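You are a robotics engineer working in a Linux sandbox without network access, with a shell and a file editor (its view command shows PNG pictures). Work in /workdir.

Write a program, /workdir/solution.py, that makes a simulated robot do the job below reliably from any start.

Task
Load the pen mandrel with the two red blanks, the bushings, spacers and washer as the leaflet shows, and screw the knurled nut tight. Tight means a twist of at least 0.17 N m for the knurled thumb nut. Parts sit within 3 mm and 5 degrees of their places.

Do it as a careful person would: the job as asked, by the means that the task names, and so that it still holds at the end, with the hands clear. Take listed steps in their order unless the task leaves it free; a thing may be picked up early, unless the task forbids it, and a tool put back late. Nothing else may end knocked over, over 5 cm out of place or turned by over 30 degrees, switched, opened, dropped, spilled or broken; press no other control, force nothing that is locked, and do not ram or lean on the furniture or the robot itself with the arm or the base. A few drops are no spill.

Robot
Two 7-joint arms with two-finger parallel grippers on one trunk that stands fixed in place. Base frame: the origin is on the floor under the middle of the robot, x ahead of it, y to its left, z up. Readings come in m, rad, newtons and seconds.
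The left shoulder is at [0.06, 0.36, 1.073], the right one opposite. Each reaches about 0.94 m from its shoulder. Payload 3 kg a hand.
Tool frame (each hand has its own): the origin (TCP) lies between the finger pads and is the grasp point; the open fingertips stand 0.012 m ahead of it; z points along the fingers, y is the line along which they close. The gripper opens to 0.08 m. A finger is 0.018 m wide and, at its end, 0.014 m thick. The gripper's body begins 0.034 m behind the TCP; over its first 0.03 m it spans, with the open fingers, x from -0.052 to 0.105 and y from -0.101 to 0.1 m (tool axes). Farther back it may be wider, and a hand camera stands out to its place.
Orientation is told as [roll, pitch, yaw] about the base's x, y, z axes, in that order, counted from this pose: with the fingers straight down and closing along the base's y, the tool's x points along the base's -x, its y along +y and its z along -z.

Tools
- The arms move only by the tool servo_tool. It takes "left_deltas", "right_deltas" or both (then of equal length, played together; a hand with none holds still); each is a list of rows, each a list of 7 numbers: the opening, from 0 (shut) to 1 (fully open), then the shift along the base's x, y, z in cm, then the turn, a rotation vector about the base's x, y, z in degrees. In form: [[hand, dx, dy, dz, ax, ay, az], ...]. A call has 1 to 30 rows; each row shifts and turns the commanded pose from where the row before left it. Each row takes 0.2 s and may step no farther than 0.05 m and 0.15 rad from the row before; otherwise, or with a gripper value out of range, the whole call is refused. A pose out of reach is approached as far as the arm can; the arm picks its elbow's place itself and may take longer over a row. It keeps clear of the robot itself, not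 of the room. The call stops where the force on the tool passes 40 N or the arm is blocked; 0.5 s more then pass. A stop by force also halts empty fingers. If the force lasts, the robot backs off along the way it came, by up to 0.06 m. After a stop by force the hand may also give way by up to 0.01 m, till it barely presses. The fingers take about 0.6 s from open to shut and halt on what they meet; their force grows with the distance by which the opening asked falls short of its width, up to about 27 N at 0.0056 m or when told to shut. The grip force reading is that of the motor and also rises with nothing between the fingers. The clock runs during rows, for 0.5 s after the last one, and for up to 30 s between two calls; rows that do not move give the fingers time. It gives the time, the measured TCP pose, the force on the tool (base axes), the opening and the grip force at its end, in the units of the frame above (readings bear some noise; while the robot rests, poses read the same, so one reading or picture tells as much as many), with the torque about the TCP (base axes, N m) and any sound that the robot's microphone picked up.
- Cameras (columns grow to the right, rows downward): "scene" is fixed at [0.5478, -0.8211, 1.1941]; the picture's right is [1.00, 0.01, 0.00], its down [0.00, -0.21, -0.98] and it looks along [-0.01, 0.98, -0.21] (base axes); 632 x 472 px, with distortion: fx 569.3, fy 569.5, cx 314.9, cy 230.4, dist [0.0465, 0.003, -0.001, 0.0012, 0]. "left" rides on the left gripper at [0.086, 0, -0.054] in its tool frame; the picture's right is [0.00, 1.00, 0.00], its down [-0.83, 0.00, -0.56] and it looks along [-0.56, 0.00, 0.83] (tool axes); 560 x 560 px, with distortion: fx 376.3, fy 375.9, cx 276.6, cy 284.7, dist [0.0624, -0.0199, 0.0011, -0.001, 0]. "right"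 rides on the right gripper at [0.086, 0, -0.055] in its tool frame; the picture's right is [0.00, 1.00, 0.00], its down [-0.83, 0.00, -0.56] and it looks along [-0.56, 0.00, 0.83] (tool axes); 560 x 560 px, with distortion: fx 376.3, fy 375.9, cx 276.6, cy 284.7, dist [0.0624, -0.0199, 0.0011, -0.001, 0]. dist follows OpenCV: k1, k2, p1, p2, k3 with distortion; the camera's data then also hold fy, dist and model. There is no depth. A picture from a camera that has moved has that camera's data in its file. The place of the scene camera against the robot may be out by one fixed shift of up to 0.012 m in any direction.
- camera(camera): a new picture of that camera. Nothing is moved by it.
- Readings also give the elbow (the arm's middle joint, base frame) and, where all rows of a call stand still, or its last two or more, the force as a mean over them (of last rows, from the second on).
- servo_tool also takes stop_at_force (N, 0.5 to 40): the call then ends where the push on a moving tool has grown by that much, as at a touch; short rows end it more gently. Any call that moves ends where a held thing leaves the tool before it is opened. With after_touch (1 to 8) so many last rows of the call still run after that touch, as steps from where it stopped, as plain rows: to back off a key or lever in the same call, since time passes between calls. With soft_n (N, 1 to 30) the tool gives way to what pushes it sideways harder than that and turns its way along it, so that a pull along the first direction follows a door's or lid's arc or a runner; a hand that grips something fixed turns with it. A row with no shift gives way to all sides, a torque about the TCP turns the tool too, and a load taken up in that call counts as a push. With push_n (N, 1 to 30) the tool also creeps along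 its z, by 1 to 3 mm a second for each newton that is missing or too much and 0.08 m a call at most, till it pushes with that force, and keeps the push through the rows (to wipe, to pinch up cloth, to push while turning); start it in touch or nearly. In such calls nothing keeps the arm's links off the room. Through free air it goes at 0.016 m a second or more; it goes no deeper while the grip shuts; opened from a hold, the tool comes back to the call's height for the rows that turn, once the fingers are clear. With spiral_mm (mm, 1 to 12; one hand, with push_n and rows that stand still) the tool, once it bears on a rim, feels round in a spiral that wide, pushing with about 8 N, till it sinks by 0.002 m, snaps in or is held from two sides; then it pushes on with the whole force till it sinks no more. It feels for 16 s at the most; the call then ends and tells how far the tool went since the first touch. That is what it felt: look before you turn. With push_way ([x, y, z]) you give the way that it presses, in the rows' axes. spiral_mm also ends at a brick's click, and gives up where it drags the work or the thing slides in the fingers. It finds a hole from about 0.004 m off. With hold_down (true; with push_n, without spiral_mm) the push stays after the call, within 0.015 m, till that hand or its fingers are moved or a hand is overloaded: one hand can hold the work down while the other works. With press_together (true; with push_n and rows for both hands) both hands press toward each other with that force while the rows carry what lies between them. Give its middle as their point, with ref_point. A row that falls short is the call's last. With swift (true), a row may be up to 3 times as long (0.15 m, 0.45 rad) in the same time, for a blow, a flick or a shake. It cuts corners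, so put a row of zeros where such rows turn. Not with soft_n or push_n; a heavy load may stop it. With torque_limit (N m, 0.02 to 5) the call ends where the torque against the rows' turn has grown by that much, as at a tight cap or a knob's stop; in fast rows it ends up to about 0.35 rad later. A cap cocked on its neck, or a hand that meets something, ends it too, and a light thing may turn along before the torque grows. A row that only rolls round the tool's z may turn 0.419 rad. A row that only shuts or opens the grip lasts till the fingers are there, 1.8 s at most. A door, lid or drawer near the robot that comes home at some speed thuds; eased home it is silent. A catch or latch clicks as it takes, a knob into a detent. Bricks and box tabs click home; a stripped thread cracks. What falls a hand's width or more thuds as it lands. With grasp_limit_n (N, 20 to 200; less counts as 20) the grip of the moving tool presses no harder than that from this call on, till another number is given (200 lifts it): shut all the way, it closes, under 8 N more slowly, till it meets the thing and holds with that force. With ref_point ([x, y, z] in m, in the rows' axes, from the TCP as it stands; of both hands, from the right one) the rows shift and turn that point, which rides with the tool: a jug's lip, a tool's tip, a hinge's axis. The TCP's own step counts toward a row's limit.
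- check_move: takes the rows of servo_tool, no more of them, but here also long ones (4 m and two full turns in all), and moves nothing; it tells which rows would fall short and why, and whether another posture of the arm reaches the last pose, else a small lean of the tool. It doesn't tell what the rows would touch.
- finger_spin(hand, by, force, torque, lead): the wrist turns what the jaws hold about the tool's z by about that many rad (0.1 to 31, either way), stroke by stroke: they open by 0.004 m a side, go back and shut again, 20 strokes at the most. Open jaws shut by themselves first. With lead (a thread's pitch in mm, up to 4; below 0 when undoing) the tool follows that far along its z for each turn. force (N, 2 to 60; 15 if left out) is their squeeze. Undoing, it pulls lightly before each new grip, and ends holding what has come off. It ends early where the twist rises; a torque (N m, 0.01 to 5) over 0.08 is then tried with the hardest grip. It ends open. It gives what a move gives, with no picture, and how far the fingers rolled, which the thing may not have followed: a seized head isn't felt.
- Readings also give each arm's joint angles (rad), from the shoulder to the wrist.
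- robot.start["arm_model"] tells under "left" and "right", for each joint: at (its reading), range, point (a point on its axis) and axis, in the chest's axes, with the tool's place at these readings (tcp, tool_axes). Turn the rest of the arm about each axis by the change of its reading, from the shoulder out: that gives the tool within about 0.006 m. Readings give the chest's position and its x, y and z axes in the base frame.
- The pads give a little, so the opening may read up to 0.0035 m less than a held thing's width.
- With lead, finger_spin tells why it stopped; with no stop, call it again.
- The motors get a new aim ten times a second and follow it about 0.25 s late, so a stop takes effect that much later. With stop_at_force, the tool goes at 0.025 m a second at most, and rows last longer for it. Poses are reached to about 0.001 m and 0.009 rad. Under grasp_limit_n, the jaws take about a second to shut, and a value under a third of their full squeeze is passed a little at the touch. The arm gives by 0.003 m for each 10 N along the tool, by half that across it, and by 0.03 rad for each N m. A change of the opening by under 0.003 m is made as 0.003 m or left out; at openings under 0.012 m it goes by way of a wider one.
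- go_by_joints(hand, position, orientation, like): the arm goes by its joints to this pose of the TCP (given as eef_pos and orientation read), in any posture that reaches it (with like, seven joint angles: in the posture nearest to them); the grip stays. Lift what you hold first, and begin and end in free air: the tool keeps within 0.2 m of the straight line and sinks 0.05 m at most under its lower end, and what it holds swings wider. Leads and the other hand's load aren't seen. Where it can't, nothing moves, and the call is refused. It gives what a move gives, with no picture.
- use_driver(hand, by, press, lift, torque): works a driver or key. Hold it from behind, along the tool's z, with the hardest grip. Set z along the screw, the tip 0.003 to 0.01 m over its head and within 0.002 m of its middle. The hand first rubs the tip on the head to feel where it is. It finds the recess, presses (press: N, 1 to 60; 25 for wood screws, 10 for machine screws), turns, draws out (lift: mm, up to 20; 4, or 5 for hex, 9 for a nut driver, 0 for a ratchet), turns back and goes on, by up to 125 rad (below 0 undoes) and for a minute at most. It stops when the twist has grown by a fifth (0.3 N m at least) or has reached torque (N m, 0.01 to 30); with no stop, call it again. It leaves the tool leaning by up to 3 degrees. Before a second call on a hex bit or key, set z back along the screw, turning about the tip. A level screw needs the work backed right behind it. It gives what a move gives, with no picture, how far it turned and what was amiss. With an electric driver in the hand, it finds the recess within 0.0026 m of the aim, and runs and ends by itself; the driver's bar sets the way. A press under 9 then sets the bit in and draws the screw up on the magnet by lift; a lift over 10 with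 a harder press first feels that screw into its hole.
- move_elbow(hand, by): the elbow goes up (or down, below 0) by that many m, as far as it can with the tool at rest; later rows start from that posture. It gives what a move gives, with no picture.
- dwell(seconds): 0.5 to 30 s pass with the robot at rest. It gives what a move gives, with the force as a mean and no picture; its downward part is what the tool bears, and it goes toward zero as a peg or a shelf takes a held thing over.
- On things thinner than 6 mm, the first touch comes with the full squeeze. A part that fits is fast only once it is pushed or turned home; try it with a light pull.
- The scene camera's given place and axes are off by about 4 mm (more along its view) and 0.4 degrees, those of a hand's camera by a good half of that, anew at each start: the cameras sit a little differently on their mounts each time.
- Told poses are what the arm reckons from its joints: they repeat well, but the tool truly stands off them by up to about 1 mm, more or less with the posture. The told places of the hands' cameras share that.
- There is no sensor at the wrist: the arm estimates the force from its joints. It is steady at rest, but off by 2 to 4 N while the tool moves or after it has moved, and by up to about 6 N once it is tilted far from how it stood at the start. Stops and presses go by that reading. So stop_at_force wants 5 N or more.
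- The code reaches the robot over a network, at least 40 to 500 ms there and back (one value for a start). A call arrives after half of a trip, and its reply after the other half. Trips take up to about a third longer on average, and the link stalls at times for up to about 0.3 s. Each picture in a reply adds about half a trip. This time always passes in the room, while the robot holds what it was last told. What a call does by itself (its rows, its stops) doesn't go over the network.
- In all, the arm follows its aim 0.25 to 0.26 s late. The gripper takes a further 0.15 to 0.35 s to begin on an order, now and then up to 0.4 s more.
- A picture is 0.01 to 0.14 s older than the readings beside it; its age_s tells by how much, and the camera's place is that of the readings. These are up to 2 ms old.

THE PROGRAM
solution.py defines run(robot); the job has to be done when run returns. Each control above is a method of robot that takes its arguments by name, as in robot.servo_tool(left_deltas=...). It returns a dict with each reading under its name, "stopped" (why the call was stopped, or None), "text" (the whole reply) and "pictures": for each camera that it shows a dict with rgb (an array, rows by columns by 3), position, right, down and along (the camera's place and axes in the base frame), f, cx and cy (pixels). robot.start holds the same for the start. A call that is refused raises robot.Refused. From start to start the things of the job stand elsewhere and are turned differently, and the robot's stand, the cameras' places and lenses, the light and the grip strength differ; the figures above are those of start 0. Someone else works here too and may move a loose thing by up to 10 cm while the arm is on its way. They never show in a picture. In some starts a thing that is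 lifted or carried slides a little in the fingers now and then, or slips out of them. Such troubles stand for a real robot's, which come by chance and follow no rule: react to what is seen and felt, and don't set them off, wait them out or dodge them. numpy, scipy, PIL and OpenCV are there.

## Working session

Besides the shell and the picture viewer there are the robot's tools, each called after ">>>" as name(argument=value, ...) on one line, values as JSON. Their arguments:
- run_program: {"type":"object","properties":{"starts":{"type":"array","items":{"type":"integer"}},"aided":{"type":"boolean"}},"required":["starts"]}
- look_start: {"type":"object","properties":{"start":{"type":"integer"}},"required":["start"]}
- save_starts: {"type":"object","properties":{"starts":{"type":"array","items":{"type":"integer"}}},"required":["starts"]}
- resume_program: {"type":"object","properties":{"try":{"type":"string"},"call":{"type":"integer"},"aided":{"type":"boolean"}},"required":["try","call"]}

Start 0 reads:
time_s: 0.0
left_eef_pos: [0.4773, 0.2985, 1.2583]
left_orientation: [0.0, 0.0, 0.0]
left_wrist_force: [0.0, 0.0, 0.0]
left_ft_torque: [0.0, 0.0, 0.0]
left_gripper_width: 0.0801
left_grasp_force: 0.0
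left_joint angles: [0.045, -0.419, 0.079, 2.021, 0.031, 1.538, 0.115]
left_elbow: [0.0058, 0.3558, 1.3949]
right_eef_pos: [0.5459, -0.2192, 1.2132]
right_orientation: [0.0, 0.0, 0.0]
right_wrist_force: [0.0, 0.0, 0.0]
right_ft_torque: [0.0, 0.0, 0.0]
right_gripper_width: 0.0801
right_grasp_force: 0.1
right_joint angles: [0.183, -0.178, 0.091, 1.904, 0.016, 1.414, 0.269]
right_elbow: [0.0831, -0.3479, 1.399]
chest position: [-0.0001, -0.0001, 1.0729]
chest axes: [[1.0, 0.0, 0.0], [0.0, 1.0, 0.0], [0.0, 0.0, 1.0]]
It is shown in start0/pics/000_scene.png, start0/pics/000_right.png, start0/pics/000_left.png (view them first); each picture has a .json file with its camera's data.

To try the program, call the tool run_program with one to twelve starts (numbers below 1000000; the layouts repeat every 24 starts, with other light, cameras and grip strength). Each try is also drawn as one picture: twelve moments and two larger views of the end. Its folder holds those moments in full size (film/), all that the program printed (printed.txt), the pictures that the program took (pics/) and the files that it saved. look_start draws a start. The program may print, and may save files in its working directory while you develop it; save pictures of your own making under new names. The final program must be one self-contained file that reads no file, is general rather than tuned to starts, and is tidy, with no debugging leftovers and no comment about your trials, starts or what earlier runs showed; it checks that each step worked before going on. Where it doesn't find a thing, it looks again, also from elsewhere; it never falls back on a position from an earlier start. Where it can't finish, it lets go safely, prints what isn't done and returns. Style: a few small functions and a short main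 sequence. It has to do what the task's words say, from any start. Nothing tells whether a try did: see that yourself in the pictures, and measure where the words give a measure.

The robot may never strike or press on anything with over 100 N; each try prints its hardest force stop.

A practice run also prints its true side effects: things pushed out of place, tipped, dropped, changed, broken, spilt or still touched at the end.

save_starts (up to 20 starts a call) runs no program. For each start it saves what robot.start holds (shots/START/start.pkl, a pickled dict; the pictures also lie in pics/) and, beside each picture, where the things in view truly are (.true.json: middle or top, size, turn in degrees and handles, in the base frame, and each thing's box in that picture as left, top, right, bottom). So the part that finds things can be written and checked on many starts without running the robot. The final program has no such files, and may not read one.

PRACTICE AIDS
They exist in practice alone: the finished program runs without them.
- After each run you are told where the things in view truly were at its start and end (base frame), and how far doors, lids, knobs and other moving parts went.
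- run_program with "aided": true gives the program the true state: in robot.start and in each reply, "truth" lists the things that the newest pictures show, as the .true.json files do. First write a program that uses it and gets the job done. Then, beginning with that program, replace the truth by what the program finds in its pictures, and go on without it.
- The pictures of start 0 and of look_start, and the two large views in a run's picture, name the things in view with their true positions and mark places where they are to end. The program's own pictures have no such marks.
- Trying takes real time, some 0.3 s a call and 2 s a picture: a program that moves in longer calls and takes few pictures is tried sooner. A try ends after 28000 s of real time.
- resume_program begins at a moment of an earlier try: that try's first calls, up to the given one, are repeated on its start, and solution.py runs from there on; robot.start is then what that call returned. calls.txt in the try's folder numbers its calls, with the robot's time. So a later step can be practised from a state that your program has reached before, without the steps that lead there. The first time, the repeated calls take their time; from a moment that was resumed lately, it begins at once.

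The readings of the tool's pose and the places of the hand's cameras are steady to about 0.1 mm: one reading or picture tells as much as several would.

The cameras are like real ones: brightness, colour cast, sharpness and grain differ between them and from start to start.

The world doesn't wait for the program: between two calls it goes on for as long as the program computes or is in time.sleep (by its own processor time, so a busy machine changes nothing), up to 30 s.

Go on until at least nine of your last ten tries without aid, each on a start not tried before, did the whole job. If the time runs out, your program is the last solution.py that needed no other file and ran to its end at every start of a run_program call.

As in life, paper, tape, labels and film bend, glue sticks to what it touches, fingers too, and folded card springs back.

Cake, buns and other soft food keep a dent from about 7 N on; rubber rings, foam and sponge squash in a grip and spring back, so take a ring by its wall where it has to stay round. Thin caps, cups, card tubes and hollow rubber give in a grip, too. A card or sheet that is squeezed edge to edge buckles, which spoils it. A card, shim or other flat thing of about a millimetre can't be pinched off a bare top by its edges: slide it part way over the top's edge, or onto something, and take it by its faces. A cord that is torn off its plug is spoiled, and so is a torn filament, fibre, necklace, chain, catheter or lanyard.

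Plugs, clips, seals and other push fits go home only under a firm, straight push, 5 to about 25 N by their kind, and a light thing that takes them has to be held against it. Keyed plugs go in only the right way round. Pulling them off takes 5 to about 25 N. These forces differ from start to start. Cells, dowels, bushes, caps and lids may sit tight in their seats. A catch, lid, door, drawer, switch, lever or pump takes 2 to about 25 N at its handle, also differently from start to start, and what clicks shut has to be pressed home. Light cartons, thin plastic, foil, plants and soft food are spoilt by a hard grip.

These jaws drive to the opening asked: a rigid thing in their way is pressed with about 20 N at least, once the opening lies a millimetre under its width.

```bash
cd /workdir; ls -laR . | head -50; cat start0/pics/*.json; nproc; free -g; python3 -c "import cv2, numpy, scipy; print(cv2.__version__, numpy.__version__, scipy.__version__)"
```

```text
.:
total 16
drwxr-xr-x  4 agent agent 4096 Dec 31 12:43 .
drwxr-xr-x 22 root  root  4096 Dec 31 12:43 ..
drwxr-xr-x  2 agent agent 4096 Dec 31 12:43 pics
drwxr-xr-x  3 agent agent 4096 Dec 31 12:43 start0

./pics:
total 8
drwxr-xr-x 2 agent agent 4096 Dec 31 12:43 .
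drwxr-xr-x 4 agent agent 4096 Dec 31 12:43 ..

./start0:
total 12
drwxr-xr-x 3 agent agent 4096 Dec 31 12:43 .
drwxr-xr-x 4 agent agent 4096 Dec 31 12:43 ..
drwxr-xr-x 2 agent agent 4096 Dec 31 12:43 pics

./start0/pics:
total 1208
drwxr-xr-x 2 agent agent   4096 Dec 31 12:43 .
drwxr-xr-x 3 agent agent   4096 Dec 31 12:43 ..
-rw-r--r-- 1 agent agent    274 Jan  1  1970 000_left.json
-rw-r--r-- 1 agent agent 379338 Jan  1  1970 000_left.png
-rw-r--r-- 1 agent agent    272 Jan  1  1970 000_right.json
-rw-r--r-- 1 agent agent 387302 Jan  1  1970 000_right.png
-rw-r--r-- 1 agent agent    274 Jan  1  1970 000_scene.json
-rw-r--r-- 1 agent agent 442437 Jan  1  1970 000_scene.png
{"position": [0.3915, 0.2982, 1.3128], "right": [-0.0013, 1.0, -0.0001], "down": [0.8263, 0.0011, 0.5632], "along": [0.5632, 0.0008, -0.8263], "f": 376.3, "cx": 276.6, "cy": 284.7, "fy": 375.9, "dist": [0.0624, -0.0199, 0.0011, -0.001, 0], "model": "radial", "age_s": 0.014}{"position": [0.4594, -0.2188, 1.2674], "right": [-0.0015, 1.0, -0.0], "down": [0.8267, 0.0013, 0.5626], "along": [0.5626, 0.0008, -0.8267], "f": 376.3, "cx": 276.6, "cy": 284.7, "fy": 375.9, "dist": [0.0624, -0.0199, 0.0011, -0.001, 0], "model": "radial", "age_s": 0.024}{"position": [0.5478, -0.8211, 1.1941], "right": [0.9999, 0.0149, 0.0], "down": [0.0032, -0.2149, -0.9766], "along": [-0.0145, 0.9765, -0.2149], "f": 569.3, "cx": 314.9, "cy": 230.4, "fy": 569.5, "dist": [0.0465, 0.003, -0.001, 0.0012, 0], "model": "radial", "age_s": 0.032}2
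               total        used        free      shared  buff/cache   available
Mem:               3           0           3           0           0           3
Swap:              0           0           0
4.12.0 2.3.5 1.16.1
```

View /workdir/start0/pics/000_scene.png

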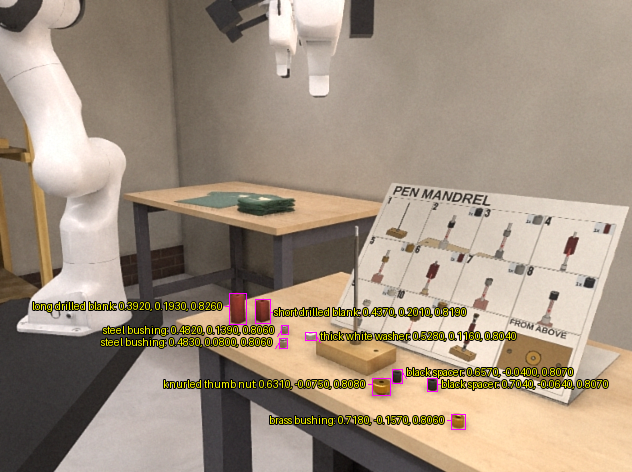

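View /workdir/start0/pics/000_right.png

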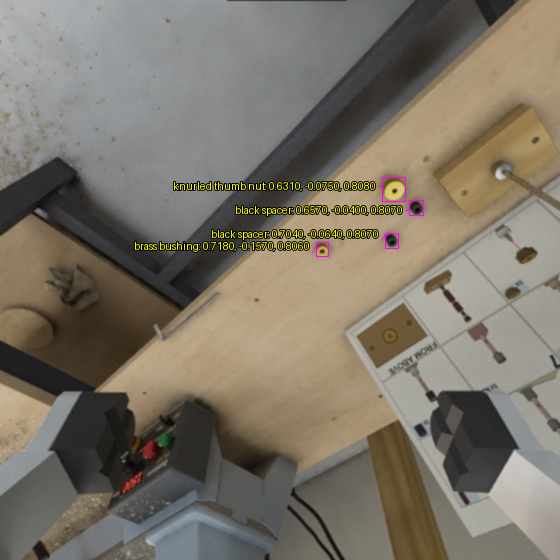

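View /workdir/start0/pics/000_left.png

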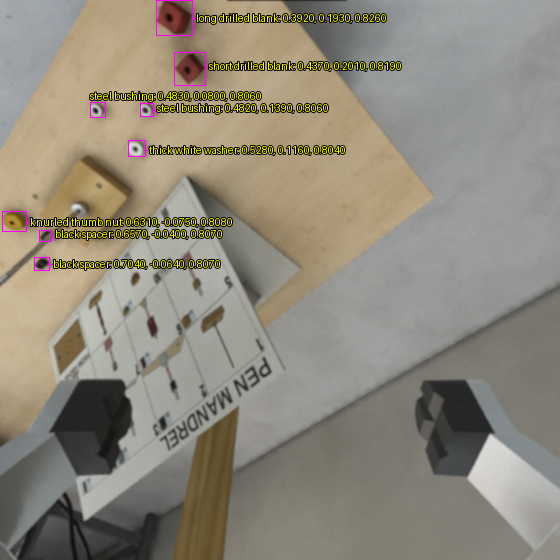

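>>> save_starts(starts=[0,1,2,3,4,5,6,7,8,9,10,11])

```text
shots/0: start.pkl, pics/000_scene.true.json, pics/000_right.true.json, pics/000_left.true.json
shots/1: start.pkl, pics/000_scene.true.json, pics/000_right.true.json, pics/000_left.true.json
shots/2: start.pkl, pics/000_scene.true.json, pics/000_right.true.json, pics/000_left.true.json
shots/3: start.pkl, pics/000_scene.true.json, pics/000_right.true.json, pics/000_left.true.json
shots/4: start.pkl, pics/000_scene.true.json, pics/000_right.true.json, pics/000_left.true.json
shots/5: start.pkl, pics/000_scene.true.json, pics/000_right.true.json, pics/000_left.true.json
shots/6: start.pkl, pics/000_scene.true.json, pics/000_right.true.json, pics/000_left.true.json
shots/7: start.pkl, pics/000_scene.true.json, pics/000_right.true.json, pics/000_left.true.json
shots/8: start.pkl, pics/000_scene.true.json, pics/000_right.true.json, pics/000_left.true.json
shots/9: start.pkl, pics/000_scene.true.json, pics/000_right.true.json, pics/000_left.true.json
shots/10: start.pkl, pics/000_scene.true.json, pics/000_right.true.json, pics/000_left.true.json
shots/11: start.pkl, pics/000_scene.true.json, pics/000_right.true.json, pics/000_left.true.json
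```

```bash
cd /workdir; ls -R shots/0; for f in shots/0/pics/*.true.json; do echo $f; cat $f; echo; done; python3 -c "
import pickle
s=pickle.load(open('shots/0/start.pkl','rb'))
for k,v in s.items():
    if k=='pictures':
        for c,p in v.items(): print(c,{a:(b if a!='rgb' else b.shape) for a,b in p.items()})
    else: print(k,v)
"
```

```text
shots/0:
pics
start.pkl

shots/0/pics:
000_left.json
000_left.png
000_left.true.json
000_right.json
000_right.png
000_right.true.json
000_scene.json
000_scene.png
000_scene.true.json
shots/0/pics/000_left.true.json
{"time_s": 0.0, "things": [{"name": "black spacer", "centre": [0.657, -0.04, 0.807], "size": [0.013, 0.013, 0.014], "yaw": 26.0, "tilt": 0, "foot_top_z": [0.8, 0.814], "box": [39, 230, 51, 241]}, {"name": "steel bushing", "centre": [0.482, 0.139, 0.806], "size": [0.012, 0.012, 0.012], "yaw": -26.0, "tilt": 0, "foot_top_z": [0.8, 0.812], "box": [140, 103, 153, 116]}, {"name": "long drilled blank", "centre": [0.392, 0.193, 0.826], "size": [0.02, 0.02, 0.052], "yaw": -122.0, "tilt": 0, "foot_top_z": [0.8, 0.852], "box": [156, 0, 192, 35]}, {"name": "brass bushing", "centre": [0.718, -0.157, 0.806], "size": [0.014, 0.014, 0.012], "yaw": 40.0, "tilt": 0, "foot_top_z": [0.8, 0.812]}, {"name": "short drilled blank", "centre": [0.437, 0.201, 0.819], "size": [0.02, 0.02, 0.038], "yaw": 40.0, "tilt": 0, "foot_top_z": [0.8, 0.838], "box": [174, 52, 205, 85]}, {"name": "steel bushing", "centre": [0.483, 0.08, 0.806], "size": [0.012, 0.012, 0.012], "yaw": -52.0, "tilt": 0, "foot_top_z": [0.8, 0.812], "box": [90, 102, 105, 117]}, {"name": "black spacer", "centre": [0.704, -0.064, 0.807], "size": [0.013, 0.013, 0.014], "yaw": -155.0, "tilt": 0, "foot_top_z": [0.8, 0.814], "box": [34, 257, 49, 270]}, {"name": "thick white washer",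 "centre": [0.528, 0.116, 0.804], "size": [0.017, 0.017, 0.009], "yaw": -89.0, "tilt": 0, "foot_top_z": [0.8, 0.809], "box": [128, 140, 145, 156]}, {"name": "knurled thumb nut", "centre": [0.631, -0.075, 0.808], "size": [0.024, 0.024, 0.016], "yaw": -71.0, "tilt": 0, "foot_top_z": [0.8, 0.816], "box": [2, 211, 26, 231]}]}
shots/0/pics/000_right.true.json
{"time_s": 0.0, "things": [{"name": "black spacer", "centre": [0.657, -0.04, 0.807], "size": [0.013, 0.013, 0.014], "yaw": 26.0, "tilt": 0, "foot_top_z": [0.8, 0.814], "box": [409, 200, 423, 215]}, {"name": "steel bushing", "centre": [0.482, 0.139, 0.806], "size": [0.012, 0.012, 0.012], "yaw": -26.0, "tilt": 0, "foot_top_z": [0.8, 0.812]}, {"name": "long drilled blank", "centre": [0.392, 0.193, 0.826], "size": [0.02, 0.02, 0.052], "yaw": -122.0, "tilt": 0, "foot_top_z": [0.8, 0.852]}, {"name": "brass bushing", "centre": [0.718, -0.157, 0.806], "size": [0.014, 0.014, 0.012], "yaw": 40.0, "tilt": 0, "foot_top_z": [0.8, 0.812], "box": [316, 242, 328, 256]}, {"name": "short drilled blank", "centre": [0.437, 0.201, 0.819], "size": [0.02, 0.02, 0.038], "yaw": 40.0, "tilt": 0, "foot_top_z": [0.8, 0.838]}, {"name": "steel bushing", "centre": [0.483, 0.08, 0.806], "size": [0.012, 0.012, 0.012], "yaw": -52.0, "tilt": 0, "foot_top_z": [0.8, 0.812]}, {"name": "black spacer", "centre": [0.704, -0.064, 0.807], "size": [0.013, 0.013, 0.014], "yaw": -155.0, "tilt": 0, "foot_top_z": [0.8, 0.814], "box": [385, 233, 398, 248]}, {"name": "thick white washer", "centre": [0.528, 0.116, 0.804], "size": [0.017, 0.017, 0.009], "yaw": -89.0, "tilt": 0, "foot_top_z": [0.8, 0.809]}, {"name": "knurled thumb nut", "centre": [0.631, -0.075, 0.808], "size": [0.024, 0.024, 0.016], "yaw": -71.0, "tilt": 0, "foot_top_z": [0.8, 0.816], "box": [382, 177, 405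, 201]}]}
shots/0/pics/000_scene.true.json
{"time_s": 0.0, "things": [{"name": "black spacer", "centre": [0.657, -0.04, 0.807], "size": [0.013, 0.013, 0.014], "yaw": 26.0, "tilt": 0, "foot_top_z": [0.8, 0.814], "box": [392, 369, 402, 383]}, {"name": "steel bushing", "centre": [0.482, 0.139, 0.806], "size": [0.012, 0.012, 0.012], "yaw": -26.0, "tilt": 0, "foot_top_z": [0.8, 0.812], "box": [281, 325, 288, 334]}, {"name": "long drilled blank", "centre": [0.392, 0.193, 0.826], "size": [0.02, 0.02, 0.052], "yaw": -122.0, "tilt": 0, "foot_top_z": [0.8, 0.852], "box": [229, 293, 246, 324]}, {"name": "brass bushing", "centre": [0.718, -0.157, 0.806], "size": [0.014, 0.014, 0.012], "yaw": 40.0, "tilt": 0, "foot_top_z": [0.8, 0.812], "box": [451, 414, 465, 429]}, {"name": "short drilled blank", "centre": [0.437, 0.201, 0.819], "size": [0.02, 0.02, 0.038], "yaw": 40.0, "tilt": 0, "foot_top_z": [0.8, 0.838], "box": [255, 299, 270, 323]}, {"name": "steel bushing", "centre": [0.483, 0.08, 0.806], "size": [0.012, 0.012, 0.012], "yaw": -52.0, "tilt": 0, "foot_top_z": [0.8, 0.812], "box": [279, 338, 287, 348]}, {"name": "black spacer", "centre": [0.704, -0.064, 0.807], "size": [0.013, 0.013, 0.014], "yaw": -155.0, "tilt": 0, "foot_top_z": [0.8, 0.814], "box": [427, 378, 437, 391]}, {"name": "thick white washer", "centre": [0.528, 0.116, 0.804], "size": [0.017, 0.017, 0.009], "yaw": -89.0, "tilt": 0, "foot_top_z": [0.8, 0.809], "box": [305, 332, 316, 340]}, {"name": "knurled thumb nut", "centre": [0.631, -0.075, 0.808], "size": [0.024, 0.024, 0.016], "yaw": -71.0, "tilt": 0, "foot_top_z": [0.8, 0.816], "box": [372, 378, 390, 395]}]}
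stopped None
text time_s: 0.0
left_eef_pos: [0.4773, 0.2985, 1.2583]
left_orientation: [0.0, 0.0, 0.0]
left_wrist_force: [0.0, 0.0, 0.0]
left_ft_torque: [0.0, 0.0, 0.0]
left_gripper_width: 0.0801
left_grasp_force: 0.0
left_joint angles: [0.045, -0.419, 0.079, 2.021, 0.031, 1.538, 0.115]
left_elbow: [0.0058, 0.3558, 1.3949]
right_eef_pos: [0.5459, -0.2192, 1.2132]
right_orientation: [0.0, 0.0, 0.0]
right_wrist_force: [0.0, 0.0, 0.0]
right_ft_torque: [0.0, 0.0, 0.0]
right_gripper_width: 0.0801
right_grasp_force: 0.1
right_joint angles: [0.183, -0.178, 0.091, 1.904, 0.016, 1.414, 0.269]
right_elbow: [0.0831, -0.3479, 1.399]
chest position: [-0.0001, -0.0001, 1.0729]
chest axes: [[1.0, 0.0, 0.0], [0.0, 1.0, 0.0], [0.0, 0.0, 1.0]]
time_s 0.0
left_eef_pos [0.4773, 0.2985, 1.2583]
left_orientation [0.0, 0.0, 0.0]
left_wrist_force [0.0, 0.0, 0.0]
left_ft_torque [0.0, 0.0, 0.0]
left_gripper_width 0.0801
left_grasp_force 0.0
left_joint angles [0.045, -0.419, 0.079, 2.021, 0.031, 1.538, 0.115]
left_elbow [0.0058, 0.3558, 1.3949]
right_eef_pos [0.5459, -0.2192, 1.2132]
right_orientation [0.0, 0.0, 0.0]
right_wrist_force [0.0, 0.0, 0.0]
right_ft_torque [0.0, 0.0, 0.0]
right_gripper_width 0.0801
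right_grasp_force 0.1
right_joint angles [0.183, -0.178, 0.091, 1.904, 0.016, 1.414, 0.269]
right_elbow [0.0831, -0.3479, 1.399]
chest position [-0.0001, -0.0001, 1.0729]
chest axes [[1.0, 0.0, 0.0], [0.0, 1.0, 0.0], [0.0, 0.0, 1.0]]
scene {'position': array([ 0.5478, -0.8211,  1.1941]), 'right': array([0.9999, 0.0149, 0.    ]), 'down': array([ 0.0032, -0.2149, -0.9766]), 'along': array([-0.0145,  0.9765, -0.2149]), 'f': 569.3, 'cx': 314.9, 'cy': 230.4, 'fy': 569.5, 'dist': array([ 0.0465,  0.003 , -0.001 ,  0.0012,  0.    ]), 'model': 'radial', 'age_s': 0.032, 'rgb': (472, 632, 3)}
right {'position': array([ 0.4594, -0.2188,  1.2674]), 'right': array([-0.0015,  1.    , -0.    ]), 'down': array([0.8267, 0.0013, 0.5626]), 'along': array([ 5.626e-01,  8.000e-04, -8.267e-01]), 'f': 376.3, 'cx': 276.6, 'cy': 284.7, 'fy': 375.9, 'dist': array([ 0.0624, -0.0199,  0.0011, -0.001 ,  0.    ]), 'model': 'radial', 'age_s': 0.024, 'rgb': (560, 560, 3)}
left {'position': array([0.3915, 0.2982, 1.3128]), 'right': array([-1.3e-03,  1.0e+00, -1.0e-04]), 'down': array([0.8263, 0.0011, 0.5632]), 'along': array([ 5.632e-01,  8.000e-04, -8.263e-01]), 'f': 376.3, 'cx': 276.6, 'cy': 284.7, 'fy': 375.9, 'dist': array([ 0.0624, -0.0199,  0.0011, -0.001 ,  0.    ]), 'model': 'radial', 'age_s': 0.014, 'rgb': (560, 560, 3)}
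arm_model {'left': {'at': [0.04573, -0.4194, 0.07802, 2.02074, 0.03142, 1.53851, 0.11589], 'range': [[-2.86234, 2.86234], [-1.72788, 1.72788], [-2.86234, 2.86234], [0.10472, 3.03687], [-2.86234, 2.86234], [-0.57596, 3.12414], [-3.64774, 2.07694]], 'point': [[0.06, 0.36, 0.0], [0.06, 0.36, 0.0], [-0.0685, 0.3659, 0.2886], [0.0062, 0.356, 0.3221], [0.3897, 0.3087, 0.3923], [0.3897, 0.3087, 0.3923], [0.4772, 0.2985, 0.2854]], 'axis': [[0.0, 0.0, -1.0], [0.0457, 0.999, 0.0], [0.4068, -0.0186, -0.9133], [0.1167, 0.9927, 0.0317], [-0.9928, 0.1157, 0.0317], [0.1158, 0.9933, 0.0003], [-0.0007, -0.0002, 1.0]], 'slides': [False, False, False, False, False, False, False], 'tcp': [0.4773, 0.2985, 0.1854], 'tool_axes': [[-1.0, 0.0002, -0.0007], [0.0002, 1.0, 0.0002], [0.0007, 0.0002, -1.0]]}, 'right': {'at': [0.18291, -0.17802, 0.09058, 1.90468, 0.01606, 1.41407, 0.26948], 'range': [[-2.86234, 2.86234], [-1.72788, 1.72788], [-2.86234, 2.86234], [0.10472, 3.03687], [-2.86234, 2.86234], [-0.57596, 3.12414], [-3.64774, 2.07694]], 'point': [[0.06, -0.36, 0.0], [0.06, -0.36, 0.0], [0.005, -0.3702, 0.311], [0.0831, -0.3481, 0.3256], [0.4608, -0.2425, 0.3472], [0.4608, -0.2425, 0.3472], [0.5456, -0.219, 0.2402]], 'axis': [[0.0, 0.0, 1.0], [-0.1818, 0.9833, 0.0], [-0.1742, -0.0322, 0.9842], [-0.2686, 0.9631, -0.016], [0.9522, 0.2629, -0.1558], [-0.2662, 0.9639, -0.0001], [0.0003, 0.0, -1.0]], 'slides': [False, False, False, False, False, False, False], 'tcp': [0.5457, -0.219, 0.1402], 'tool_axes': [[-1.0, 0.0, -0.0003], [0.0, 1.0, 0.0], [0.0003, 0.0, -1.0]]}}
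```

```bash
cd /workdir; mkdir -p tmp; python3 -c "
import cv2, numpy as np
ims=[cv2.imread(f'shots/{i}/pics/000_scene.png') for i in range(12)]
cv2.imwrite('tmp/scenes_a.png',np.vstack([np.hstack(ims[r*3:r*3+3]) for r in range(2)]))
cv2.imwrite('tmp/scenes_b.png',np.vstack([np.hstack(ims[r*3:r*3+3]) for r in range(2,4)]))
import json
for i in range(12):
    t=json.load(open(f'shots/{i}/pics/000_scene.true.json'))
    print(i, json.load(open(f'shots/{i}/pics/000_scene.json'))['position'])
    for x in sorted(t['things'],key=lambda x:x['name']): print('   ',x['name'],x['centre'],x['size'],x['tilt'])
"
```

```text
0 [0.5478, -0.8211, 1.1941]
    black spacer [0.657, -0.04, 0.807] [0.013, 0.013, 0.014] 0
    black spacer [0.704, -0.064, 0.807] [0.013, 0.013, 0.014] 0
    brass bushing [0.718, -0.157, 0.806] [0.014, 0.014, 0.012] 0
    knurled thumb nut [0.631, -0.075, 0.808] [0.024, 0.024, 0.016] 0
    long drilled blank [0.392, 0.193, 0.826] [0.02, 0.02, 0.052] 0
    short drilled blank [0.437, 0.201, 0.819] [0.02, 0.02, 0.038] 0
    steel bushing [0.482, 0.139, 0.806] [0.012, 0.012, 0.012] 0
    steel bushing [0.483, 0.08, 0.806] [0.012, 0.012, 0.012] 0
    thick white washer [0.528, 0.116, 0.804] [0.017, 0.017, 0.009] 0
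1 [0.4374, -0.6266, 1.5822]
    black spacer [0.487, 0.032, 0.807] [0.013, 0.013, 0.014] 0
    black spacer [0.624, 0.037, 0.807] [0.013, 0.013, 0.014] 0
    brass bushing [0.434, 0.259, 0.806] [0.014, 0.014, 0.012] 0
    knurled thumb nut [0.739, -0.178, 0.808] [0.024, 0.024, 0.016] 0
    long drilled blank [0.507, 0.294, 0.826] [0.02, 0.02, 0.052] 0
    short drilled blank [0.431, 0.128, 0.819] [0.02, 0.02, 0.038] 0
    steel bushing [0.4, 0.169, 0.806] [0.012, 0.012, 0.012] 0
    steel bushing [0.298, 0.283, 0.806] [0.012, 0.012, 0.012] 0
    thick white washer [0.592, 0.019, 0.804] [0.017, 0.017, 0.009] 0
2 [0.3215, -0.1774, 1.8071]
    black spacer [0.667, -0.019, 0.807] [0.013, 0.013, 0.014] 0
    black spacer [0.783, -0.144, 0.807] [0.013, 0.013, 0.014] 0
    brass bushing [0.821, -0.172, 0.806] [0.014, 0.014, 0.012] 0
    knurled thumb nut [0.543, -0.014, 0.808] [0.024, 0.024, 0.016] 0
    long drilled blank [0.521, 0.159, 0.826] [0.02, 0.02, 0.052] 0
    mandrel leaflet [0.775, 0.126, 0.923] [0.42, 0.223, 0.245] 0
    short drilled blank [0.682, -0.08, 0.819] [0.02, 0.02, 0.038] 0
    steel bushing [0.5, 0.079, 0.806] [0.012, 0.012, 0.012] 0
    steel bushing [0.43, 0.112, 0.806] [0.012, 0.012, 0.012] 0
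    thick white washer [0.744, -0.063, 0.804] [0.017, 0.017, 0.009] 0
3 [0.4082, -0.0643, 1.85]
    black spacer [0.774, -0.212, 0.807] [0.013, 0.013, 0.014] 0
    black spacer [0.736, 0.209, 0.807] [0.013, 0.013, 0.014] 0
    brass bushing [0.764, -0.151, 0.806] [0.014, 0.014, 0.012] 0
    knurled thumb nut [0.719, -0.198, 0.808] [0.024, 0.024, 0.016] 0
    long drilled blank [0.685, 0.199, 0.826] [0.02, 0.02, 0.052] 0
    short drilled blank [0.741, -0.003, 0.819] [0.02, 0.02, 0.038] 0
    steel bushing [0.682, 0.255, 0.806] [0.012, 0.012, 0.012] 0
    steel bushing [0.697, 0.005, 0.806] [0.012, 0.012, 0.012] 0
    thick white washer [0.683, 0.043, 0.804] [0.017, 0.017, 0.009] 0
4 [0.6617, -0.6172, 1.6166]
    black spacer [0.851, -0.101, 0.807] [0.013, 0.013, 0.014] 0
    black spacer [0.638, -0.04, 0.807] [0.013, 0.013, 0.014] 0
    brass bushing [0.526, 0.051, 0.806] [0.014, 0.014, 0.012] 0
    knurled thumb nut [0.772, -0.04, 0.808] [0.024, 0.024, 0.016] 0
    long drilled blank [0.458, 0.236, 0.826] [0.02, 0.02, 0.052] 0
    short drilled blank [0.585, 0.112, 0.819] [0.02, 0.02, 0.038] 0
    steel bushing [0.48, 0.165, 0.806] [0.012, 0.012, 0.012] 0
    steel bushing [0.618, -0.003, 0.806] [0.012, 0.012, 0.012] 0
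    thick white washer [0.583, 0.022, 0.804] [0.017, 0.017, 0.009] 0
5 [-0.014, 0.0961, 1.6221]
    black spacer [0.701, -0.026, 0.807] [0.013, 0.013, 0.014] 0
    black spacer [0.659, 0.014, 0.807] [0.013, 0.013, 0.014] 0
    brass bushing [0.654, -0.062, 0.806] [0.014, 0.014, 0.012] 0
    knurled thumb nut [0.717, -0.07, 0.808] [0.024, 0.024, 0.016] 0
    long drilled blank [0.573, -0.046, 0.826] [0.02, 0.02, 0.052] 0
    short drilled blank [0.477, 0.176, 0.819] [0.02, 0.02, 0.038] 0
    steel bushing [0.528, -0.009, 0.806] [0.012, 0.012, 0.012] 0
    steel bushing [0.477, 0.106, 0.806] [0.012, 0.012, 0.012] 0
    thick white washer [0.789, -0.113, 0.804] [0.017, 0.017, 0.009] 0
6 [0.9203, -0.734, 1.5362]
    black spacer [0.806, -0.267, 0.807] [0.013, 0.013, 0.014] 0
    black spacer [0.802, -0.102, 0.807] [0.013, 0.013, 0.014] 0
    brass bushing [0.751, -0.134, 0.806] [0.014, 0.014, 0.012] 0
    knurled thumb nut [0.65, -0.126, 0.808] [0.024, 0.024, 0.016] 0
    long drilled blank [0.574, 0.087, 0.826] [0.02, 0.02, 0.052] 0
    short drilled blank [0.448, 0.129, 0.819] [0.02, 0.02, 0.038] 0
    steel bushing [0.584, 0.26, 0.806] [0.012, 0.012, 0.012] 0
    steel bushing [0.521, 0.066, 0.806] [0.012, 0.012, 0.012] 0
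    thick white washer [0.74, -0.19, 0.804] [0.017, 0.017, 0.009] 0
7 [0.4854, -0.714, 1.4568]
    black spacer [0.634, 0.031, 0.807] [0.013, 0.013, 0.014] 0
    black spacer [0.626, -0.053, 0.807] [0.013, 0.013, 0.014] 0
    brass bushing [0.436, 0.15, 0.806] [0.014, 0.014, 0.012] 0
    knurled thumb nut [0.586, 0.025, 0.808] [0.024, 0.024, 0.016] 0
    long drilled blank [0.485, 0.043, 0.826] [0.02, 0.02, 0.052] 0
    mandrel leaflet [0.74, 0.134, 0.923] [0.42, 0.223, 0.245] 0
    short drilled blank [0.421, 0.359, 0.819] [0.02, 0.02, 0.038] 0
    steel bushing [0.532, -0.016, 0.806] [0.012, 0.012, 0.012] 0
    steel bushing [0.465, 0.166, 0.806] [0.012, 0.012, 0.012] 0
    thick white washer [0.414, 0.198, 0.804] [0.017, 0.017, 0.009] 0
8 [0.1417, 0.0901, 1.7208]
    black spacer [0.68, -0.031, 0.807] [0.013, 0.013, 0.014] 0
    black spacer [0.73, -0.019, 0.807] [0.013, 0.013, 0.014] 0
    brass bushing [0.728, -0.084, 0.806] [0.014, 0.014, 0.012] 0
    knurled thumb nut [0.82, -0.219, 0.808] [0.024, 0.024, 0.016] 0
    long drilled blank [0.521, 0.218, 0.826] [0.02, 0.02, 0.052] 0
    short drilled blank [0.506, 0.128, 0.819] [0.02, 0.02, 0.038] 0
    steel bushing [0.566, 0.052, 0.806] [0.012, 0.012, 0.012] 0
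    steel bushing [0.435, 0.158, 0.806] [0.012, 0.012, 0.012] 0
    thick white washer [0.792, -0.056, 0.804] [0.017, 0.017, 0.009] 0
9 [0.6876, -0.6431, 1.6013]
    black spacer [0.715, -0.221, 0.807] [0.013, 0.013, 0.014] 0
    black spacer [0.454, -0.009, 0.807] [0.013, 0.013, 0.014] 0
    brass bushing [0.666, -0.175, 0.806] [0.014, 0.014, 0.012] 0
    knurled thumb nut [0.678, -0.116, 0.808] [0.024, 0.024, 0.016] 0
    long drilled blank [0.37, 0.186, 0.826] [0.02, 0.02, 0.052] 0
    mandrel leaflet [0.742, 0.105, 0.923] [0.42, 0.223, 0.245] 0
    short drilled blank [0.423, 0.133, 0.819] [0.02, 0.02, 0.038] 0
    steel bushing [0.374, 0.248, 0.806] [0.012, 0.012, 0.012] 0
    steel bushing [0.432, 0.29, 0.806] [0.012, 0.012, 0.012] 0
    thick white washer [0.421, 0.056, 0.804] [0.017, 0.017, 0.009] 0
10 [0.5895, -1.0255, 1.2512]
    black spacer [0.655, -0.225, 0.807] [0.013, 0.013, 0.014] 0
    black spacer [0.836, -0.273, 0.807] [0.013, 0.013, 0.014] 0
    brass bushing [0.738, -0.229, 0.806] [0.014, 0.014, 0.012] 0
    knurled thumb nut [0.675, -0.161, 0.808] [0.024, 0.024, 0.016] 0
    long drilled blank [0.504, -0.027, 0.826] [0.02, 0.02, 0.052] 0
    short drilled blank [0.572, -0.18, 0.819] [0.02, 0.02, 0.038] 0
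    steel bushing [0.517, -0.14, 0.806] [0.012, 0.012, 0.012] 0
    steel bushing [0.377, 0.09, 0.806] [0.012, 0.012, 0.012] 0
    thick white washer [0.451, -0.067, 0.804] [0.017, 0.017, 0.009] 0
11 [0.6302, -0.6246, 1.6106]
    black spacer [0.839, -0.105, 0.807] [0.013, 0.013, 0.014] 0
    black spacer [0.755, -0.062, 0.807] [0.013, 0.013, 0.014] 0
    brass bushing [0.545, 0.152, 0.806] [0.014, 0.014, 0.012] 0
    knurled thumb nut [0.577, 0.122, 0.808] [0.024, 0.024, 0.016] 0
    long drilled blank [0.553, 0.224, 0.826] [0.02, 0.02, 0.052] 0
    short drilled blank [0.532, 0.259, 0.819] [0.02, 0.02, 0.038] 0
    steel bushing [0.786, -0.033, 0.806] [0.012, 0.012, 0.012] 0
    steel bushing [0.605, 0.295, 0.806] [0.012, 0.012, 0.012] 0
    thick white washer [0.718, -0.026, 0.804] [0.017, 0.017, 0.009] 0
```

View /workdir/tmp/scenes_a.png

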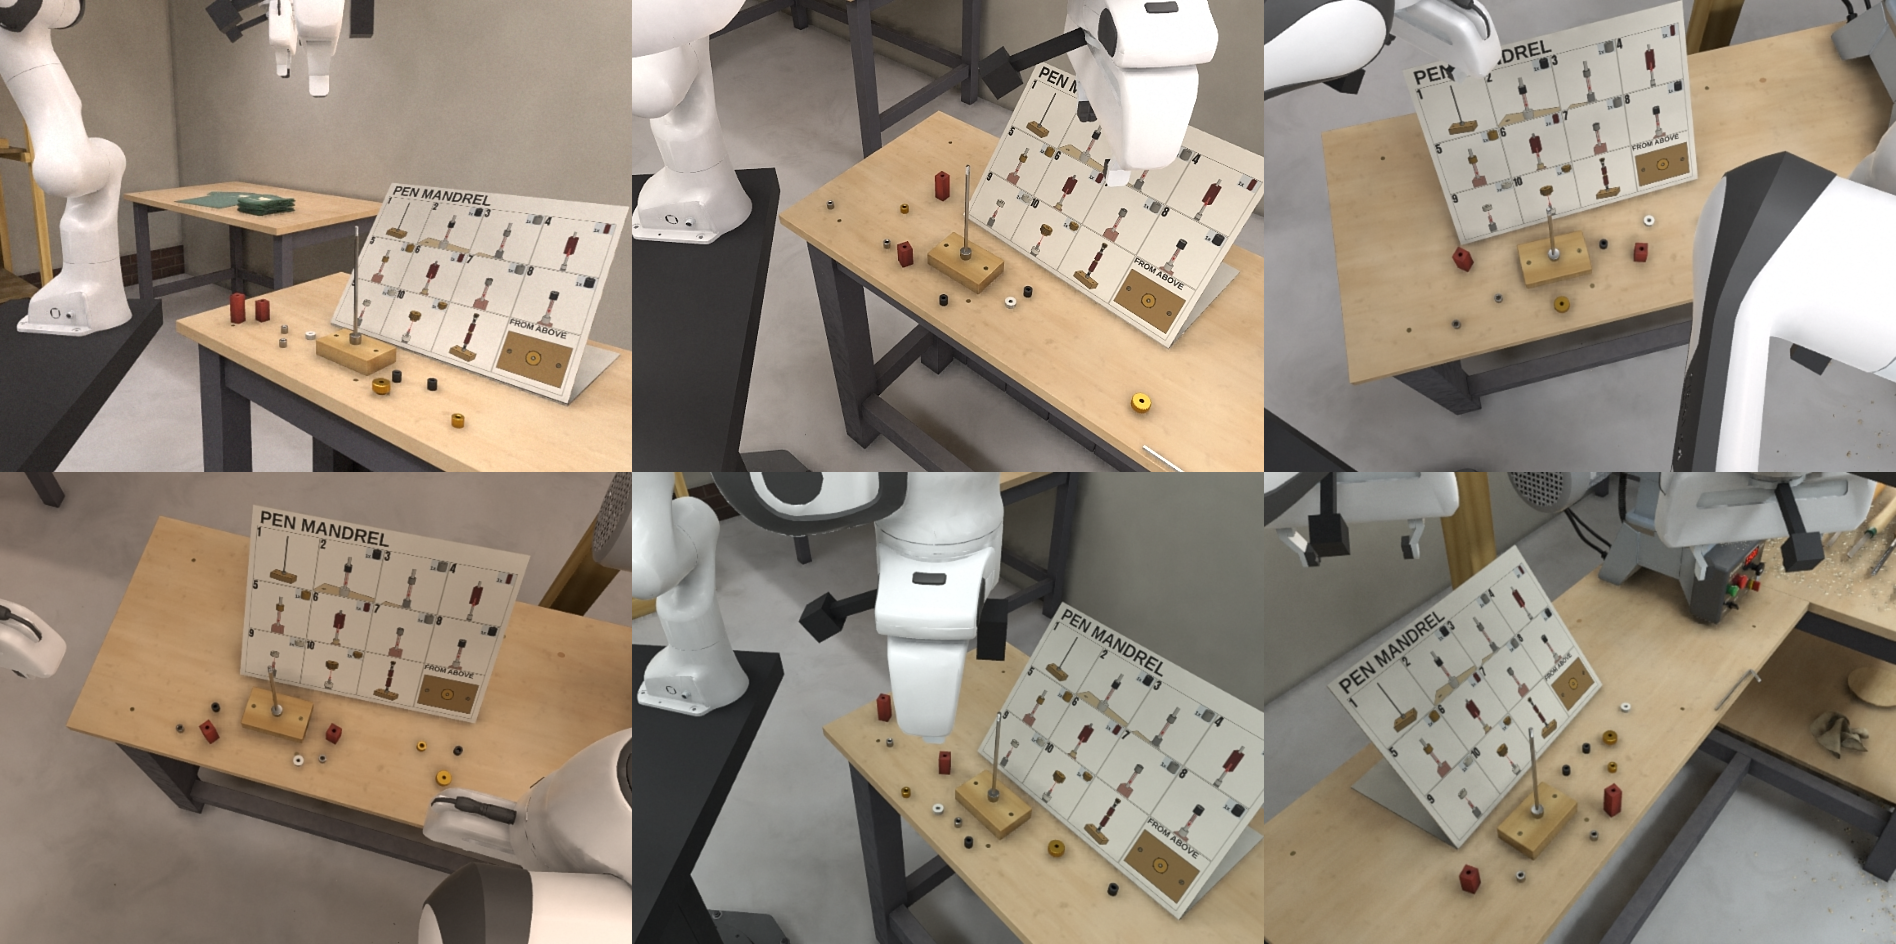

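View /workdir/tmp/scenes_b.png

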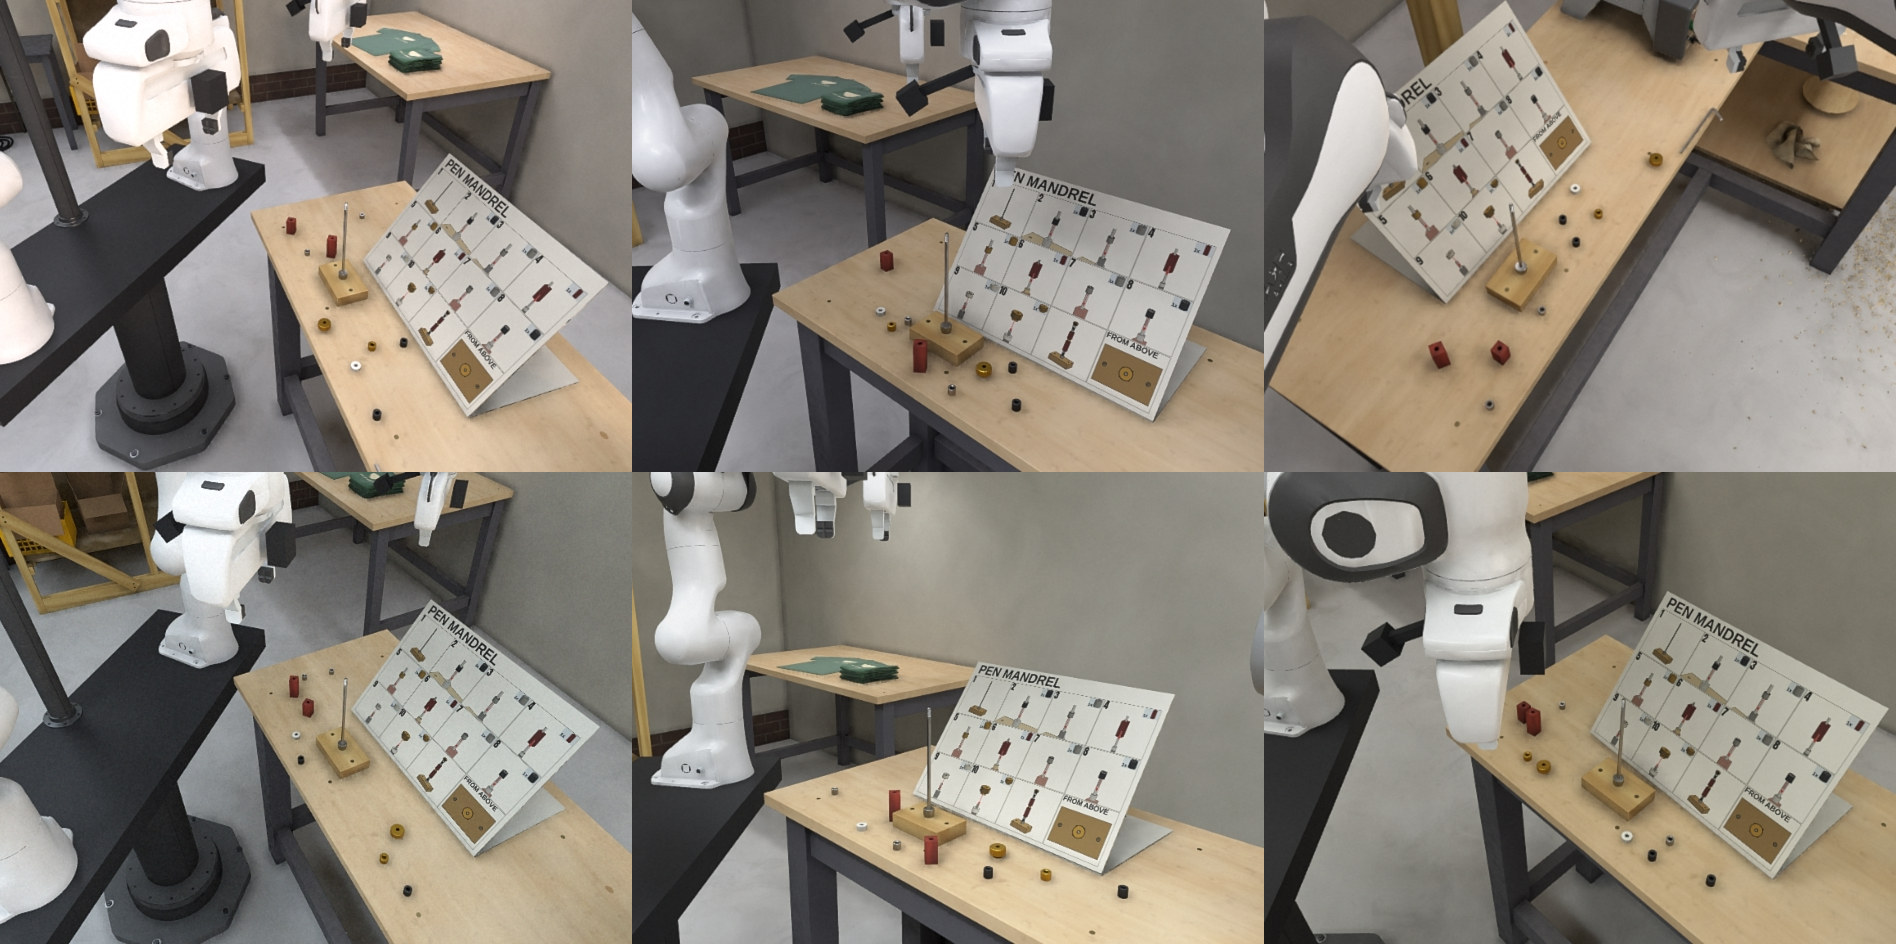

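```bash
cd /workdir; python3 -c "
import cv2, numpy as np
a=cv2.imread('shots/7/pics/000_scene.png')[150:440,260:620]
cv2.imwrite('tmp/z.png',cv2.resize(a,None,fx=4,fy=4,interpolation=cv2.INTER_CUBIC))
ims=[cv2.resize(cv2.imread(f'shots/{i}/pics/000_{c}.png'),(320,320),interpolation=cv2.INTER_AREA) for i in range(12) for c in ('right','left')]
cv2.imwrite('tmp/hands.png',np.vstack([np.hstack(ims[r*6:r*6+6]) for r in range(4)]))
import pickle
for i in range(12):
    s=pickle.load(open(f'shots/{i}/start.pkl','rb'))
    print(i,s['left_eef_pos'],s['left_orientation'],s['right_eef_pos'],s['right_orientation'],s['chest position'],[ (p['f'],p['rgb'].shape) for p in s['pictures'].values()])
    for c in ('left','right'):
        p=s['pictures'][c]; print('     ',c,np.round(p['position']-np.array(s[c+'_eef_pos']),4),p['along'],p['right'],p['dist'])
"
```

```text
0 [0.4773, 0.2985, 1.2583] [0.0, 0.0, 0.0] [0.5459, -0.2192, 1.2132] [0.0, 0.0, 0.0] [-0.0001, -0.0001, 1.0729] [(569.3, (472, 632, 3)), (376.3, (560, 560, 3)), (376.3, (560, 560, 3))]
      left [-0.0858 -0.0003  0.0545] [ 5.632e-01  8.000e-04 -8.263e-01] [-1.3e-03  1.0e+00 -1.0e-04] [ 0.0624 -0.0199  0.0011 -0.001   0.    ]
      right [-0.0865  0.0004  0.0542] [ 5.626e-01  8.000e-04 -8.267e-01] [-0.0015  1.     -0.    ] [ 0.0624 -0.0199  0.0011 -0.001   0.    ]
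1 [0.61, 0.3161, 1.2689] [0.0, 0.0, 0.002] [0.6091, -0.184, 1.2602] [0.0, 0.0, 0.0] [-0.0, 0.0, 1.073] [(637.5, (472, 632, 3)), (376.3, (560, 560, 3)), (376.3, (560, 560, 3))]
      left [-0.0857  0.0004  0.0548] [ 0.5626  0.0011 -0.8267] [-2.e-03  1.e+00  1.e-04] [ 0.0624 -0.0199  0.0011 -0.001   0.    ]
      right [-0.0851  0.0001  0.0546] [ 5.625e-01  8.000e-04 -8.267e-01] [-1.1e-03  1.0e+00  3.0e-04] [ 0.0624 -0.0199  0.0011 -0.001   0.    ]
2 [0.6064, 0.1866, 1.2417] [0.0, -0.002, 0.002] [0.5929, -0.2797, 1.2471] [0.0, 0.0, 0.002] [-0.0, 0.0, 1.0732] [(637.5, (472, 632, 3)), (376.3, (560, 560, 3)), (376.3, (560, 560, 3))]
      left [-0.0857  0.0003  0.0548] [ 0.563   0.0011 -0.8265] [-2.1e-03  1.0e+00 -1.0e-04] [ 0.0624 -0.0199  0.0011 -0.001   0.    ]
      right [-0.0851  0.      0.0542] [ 0.5617  0.0012 -0.8274] [-0.002  1.     0.   ] [ 0.0624 -0.0199  0.0011 -0.001   0.    ]
3 [0.5725, 0.3125, 1.2938] [0.0, 0.0, 0.0] [0.5395, -0.2309, 1.2343] [0.0, 0.0, 0.002] [-0.0002, -0.0, 1.0729] [(637.5, (472, 632, 3)), (376.3, (560, 560, 3)), (376.3, (560, 560, 3))]
      left [-0.0857  0.0003  0.0547] [ 5.626e-01 -3.000e-04 -8.267e-01] [-6.e-04  1.e+00 -9.e-04] [ 0.0624 -0.0199  0.0011 -0.001   0.    ]
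      right [-0.0852  0.0002  0.0541] [ 0.563   0.0011 -0.8264] [-0.0037  1.     -0.0012] [ 0.0624 -0.0199  0.0011 -0.001   0.    ]
4 [0.5911, 0.3015, 1.264] [0.0, 0.0, 0.0] [0.6165, -0.2171, 1.2687] [0.0, 0.0, 0.0] [-0.0001, 0.0001, 1.0729] [(618.4, (472, 632, 3)), (376.3, (560, 560, 3)), (376.3, (560, 560, 3))]
      left [-0.0854  0.0003  0.0547] [ 0.5624 -0.0011 -0.827 ] [ 1.2e-03  1.0e+00 -5.0e-04] [ 0.0624 -0.0199  0.0011 -0.001   0.    ]
      right [-0.0859 -0.0007  0.0542] [ 5.622e-01 -6.000e-04 -8.270e-01] [1.5e-03 1.0e+00 4.0e-04] [ 0.0624 -0.0199  0.0011 -0.001   0.    ]
5 [0.5659, 0.2204, 1.2917] [0.0, 0.0, 0.0] [0.526, -0.1649, 1.2622] [0.0, 0.0, 0.0] [-0.0, 0.0001, 1.0729] [(637.5, (472, 632, 3)), (376.3, (560, 560, 3)), (376.3, (560, 560, 3))]
      left [-0.0859  0.0001  0.0543] [ 0.5627 -0.0017 -0.8267] [ 0.0014  1.     -0.0011] [ 0.0624 -0.0199  0.0011 -0.001   0.    ]
      right [-0.0858  0.0008  0.0541] [ 0.5624 -0.002  -0.8268] [ 0.0014  1.     -0.0014] [ 0.0624 -0.0199  0.0011 -0.001   0.    ]
6 [0.5246, 0.2091, 1.233] [-0.002, 0.0, 0.003] [0.5523, -0.3172, 1.2704] [0.0, 0.0, 0.0] [0.0001, -0.0, 1.0729] [(496.2, (472, 632, 3)), (376.3, (560, 560, 3)), (376.3, (560, 560, 3))]
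      left [-0.0855  0.0002  0.0547] [ 5.626e-01 -8.000e-04 -8.267e-01] [-9.0e-04  1.0e+00 -1.4e-03] [ 0.0624 -0.0199  0.0011 -0.001   0.    ]
      right [-0.0848 -0.0004  0.0541] [ 0.563  -0.0015 -0.8265] [ 1.5e-03  1.0e+00 -9.0e-04] [ 0.0624 -0.0199  0.0011 -0.001   0.    ]
7 [0.482, 0.297, 1.2184] [0.0, 0.0, 0.0] [0.5735, -0.1031, 1.2177] [0.0, 0.002, 0.0] [0.0001, 0.0001, 1.073] [(600.7, (472, 632, 3)), (376.3, (560, 560, 3)), (376.3, (560, 560, 3))]
      left [-0.0852  0.0002  0.0547] [ 5.620e-01  6.000e-04 -8.272e-01] [8.0e-04 1.0e+00 1.2e-03] [ 0.0624 -0.0199  0.0011 -0.001   0.    ]
      right [-0.0851 -0.0003  0.0542] [ 5.606e-01 -6.000e-04 -8.281e-01] [ 1.e-03  1.e+00 -1.e-04] [ 0.0624 -0.0199  0.0011 -0.001   0.    ]
8 [0.4985, 0.2501, 1.2579] [0.0, 0.0, 0.002] [0.6085, -0.2447, 1.2392] [0.002, 0.0, 0.0] [0.0001, 0.0, 1.0731] [(609.8, (472, 632, 3)), (376.3, (560, 560, 3)), (376.3, (560, 560, 3))]
      left [-0.0854 -0.0001  0.0545] [ 5.625e-01 -2.000e-04 -8.268e-01] [-9.e-04  1.e+00 -9.e-04] [ 0.0624 -0.0199  0.0011 -0.001   0.    ]
      right [-0.0857 -0.0003  0.0543] [ 5.627e-01 -8.000e-04 -8.266e-01] [0.0014 1.     0.    ] [ 0.0624 -0.0199  0.0011 -0.001   0.    ]
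9 [0.6146, 0.2749, 1.2084] [0.0, 0.0, 0.0] [0.4563, -0.1653, 1.2952] [0.0, 0.0, 0.0] [-0.0001, -0.0001, 1.0731] [(497.5, (472, 632, 3)), (376.3, (560, 560, 3)), (376.3, (560, 560, 3))]
      left [-0.0858 -0.0002  0.0547] [ 0.5633  0.     -0.8263] [-1.e-03  1.e+00 -7.e-04] [ 0.0624 -0.0199  0.0011 -0.001   0.    ]
      right [-0.086   0.0006  0.0541] [ 0.5635 -0.001  -0.8261] [-2.0e-04  1.0e+00 -1.3e-03] [ 0.0624 -0.0199  0.0011 -0.001   0.    ]
10 [0.4784, 0.0811, 1.2928] [0.0, 0.0, 0.002] [0.4563, -0.3686, 1.2833] [0.0, 0.0, 0.0] [-0.0001, -0.0, 1.073] [(603.8, (472, 632, 3)), (376.3, (560, 560, 3)), (376.3, (560, 560, 3))]
      left [-0.086  -0.0002  0.0549] [ 5.613e-01  5.000e-04 -8.275e-01] [-1.6e-03  1.0e+00 -7.0e-04] [ 0.0624 -0.0199  0.0011 -0.001   0.    ]
      right [-0.0852  0.0003  0.0543] [ 5.627e-01  8.000e-04 -8.267e-01] [-1.3e-03  1.0e+00  1.0e-04] [ 0.0624 -0.0199  0.0011 -0.001   0.    ]
11 [0.5663, 0.3702, 1.3029] [0.0, 0.0, 0.0] [0.5566, -0.18, 1.2239] [0.0, 0.0, 0.0] [0.0002, -0.0002, 1.0731] [(605.7, (472, 632, 3)), (376.3, (560, 560, 3)), (376.3, (560, 560, 3))]
      left [-0.0859  0.0001  0.0546] [ 0.5614  0.     -0.8275] [9.e-04 1.e+00 5.e-04] [ 0.0624 -0.0199  0.0011 -0.001   0.    ]
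      right [-0.0854  0.0004  0.054 ] [ 5.616e-01  7.000e-04 -8.274e-01] [6.0e-04 1.0e+00 1.2e-03] [ 0.0624 -0.0199  0.0011 -0.001   0.    ]
```

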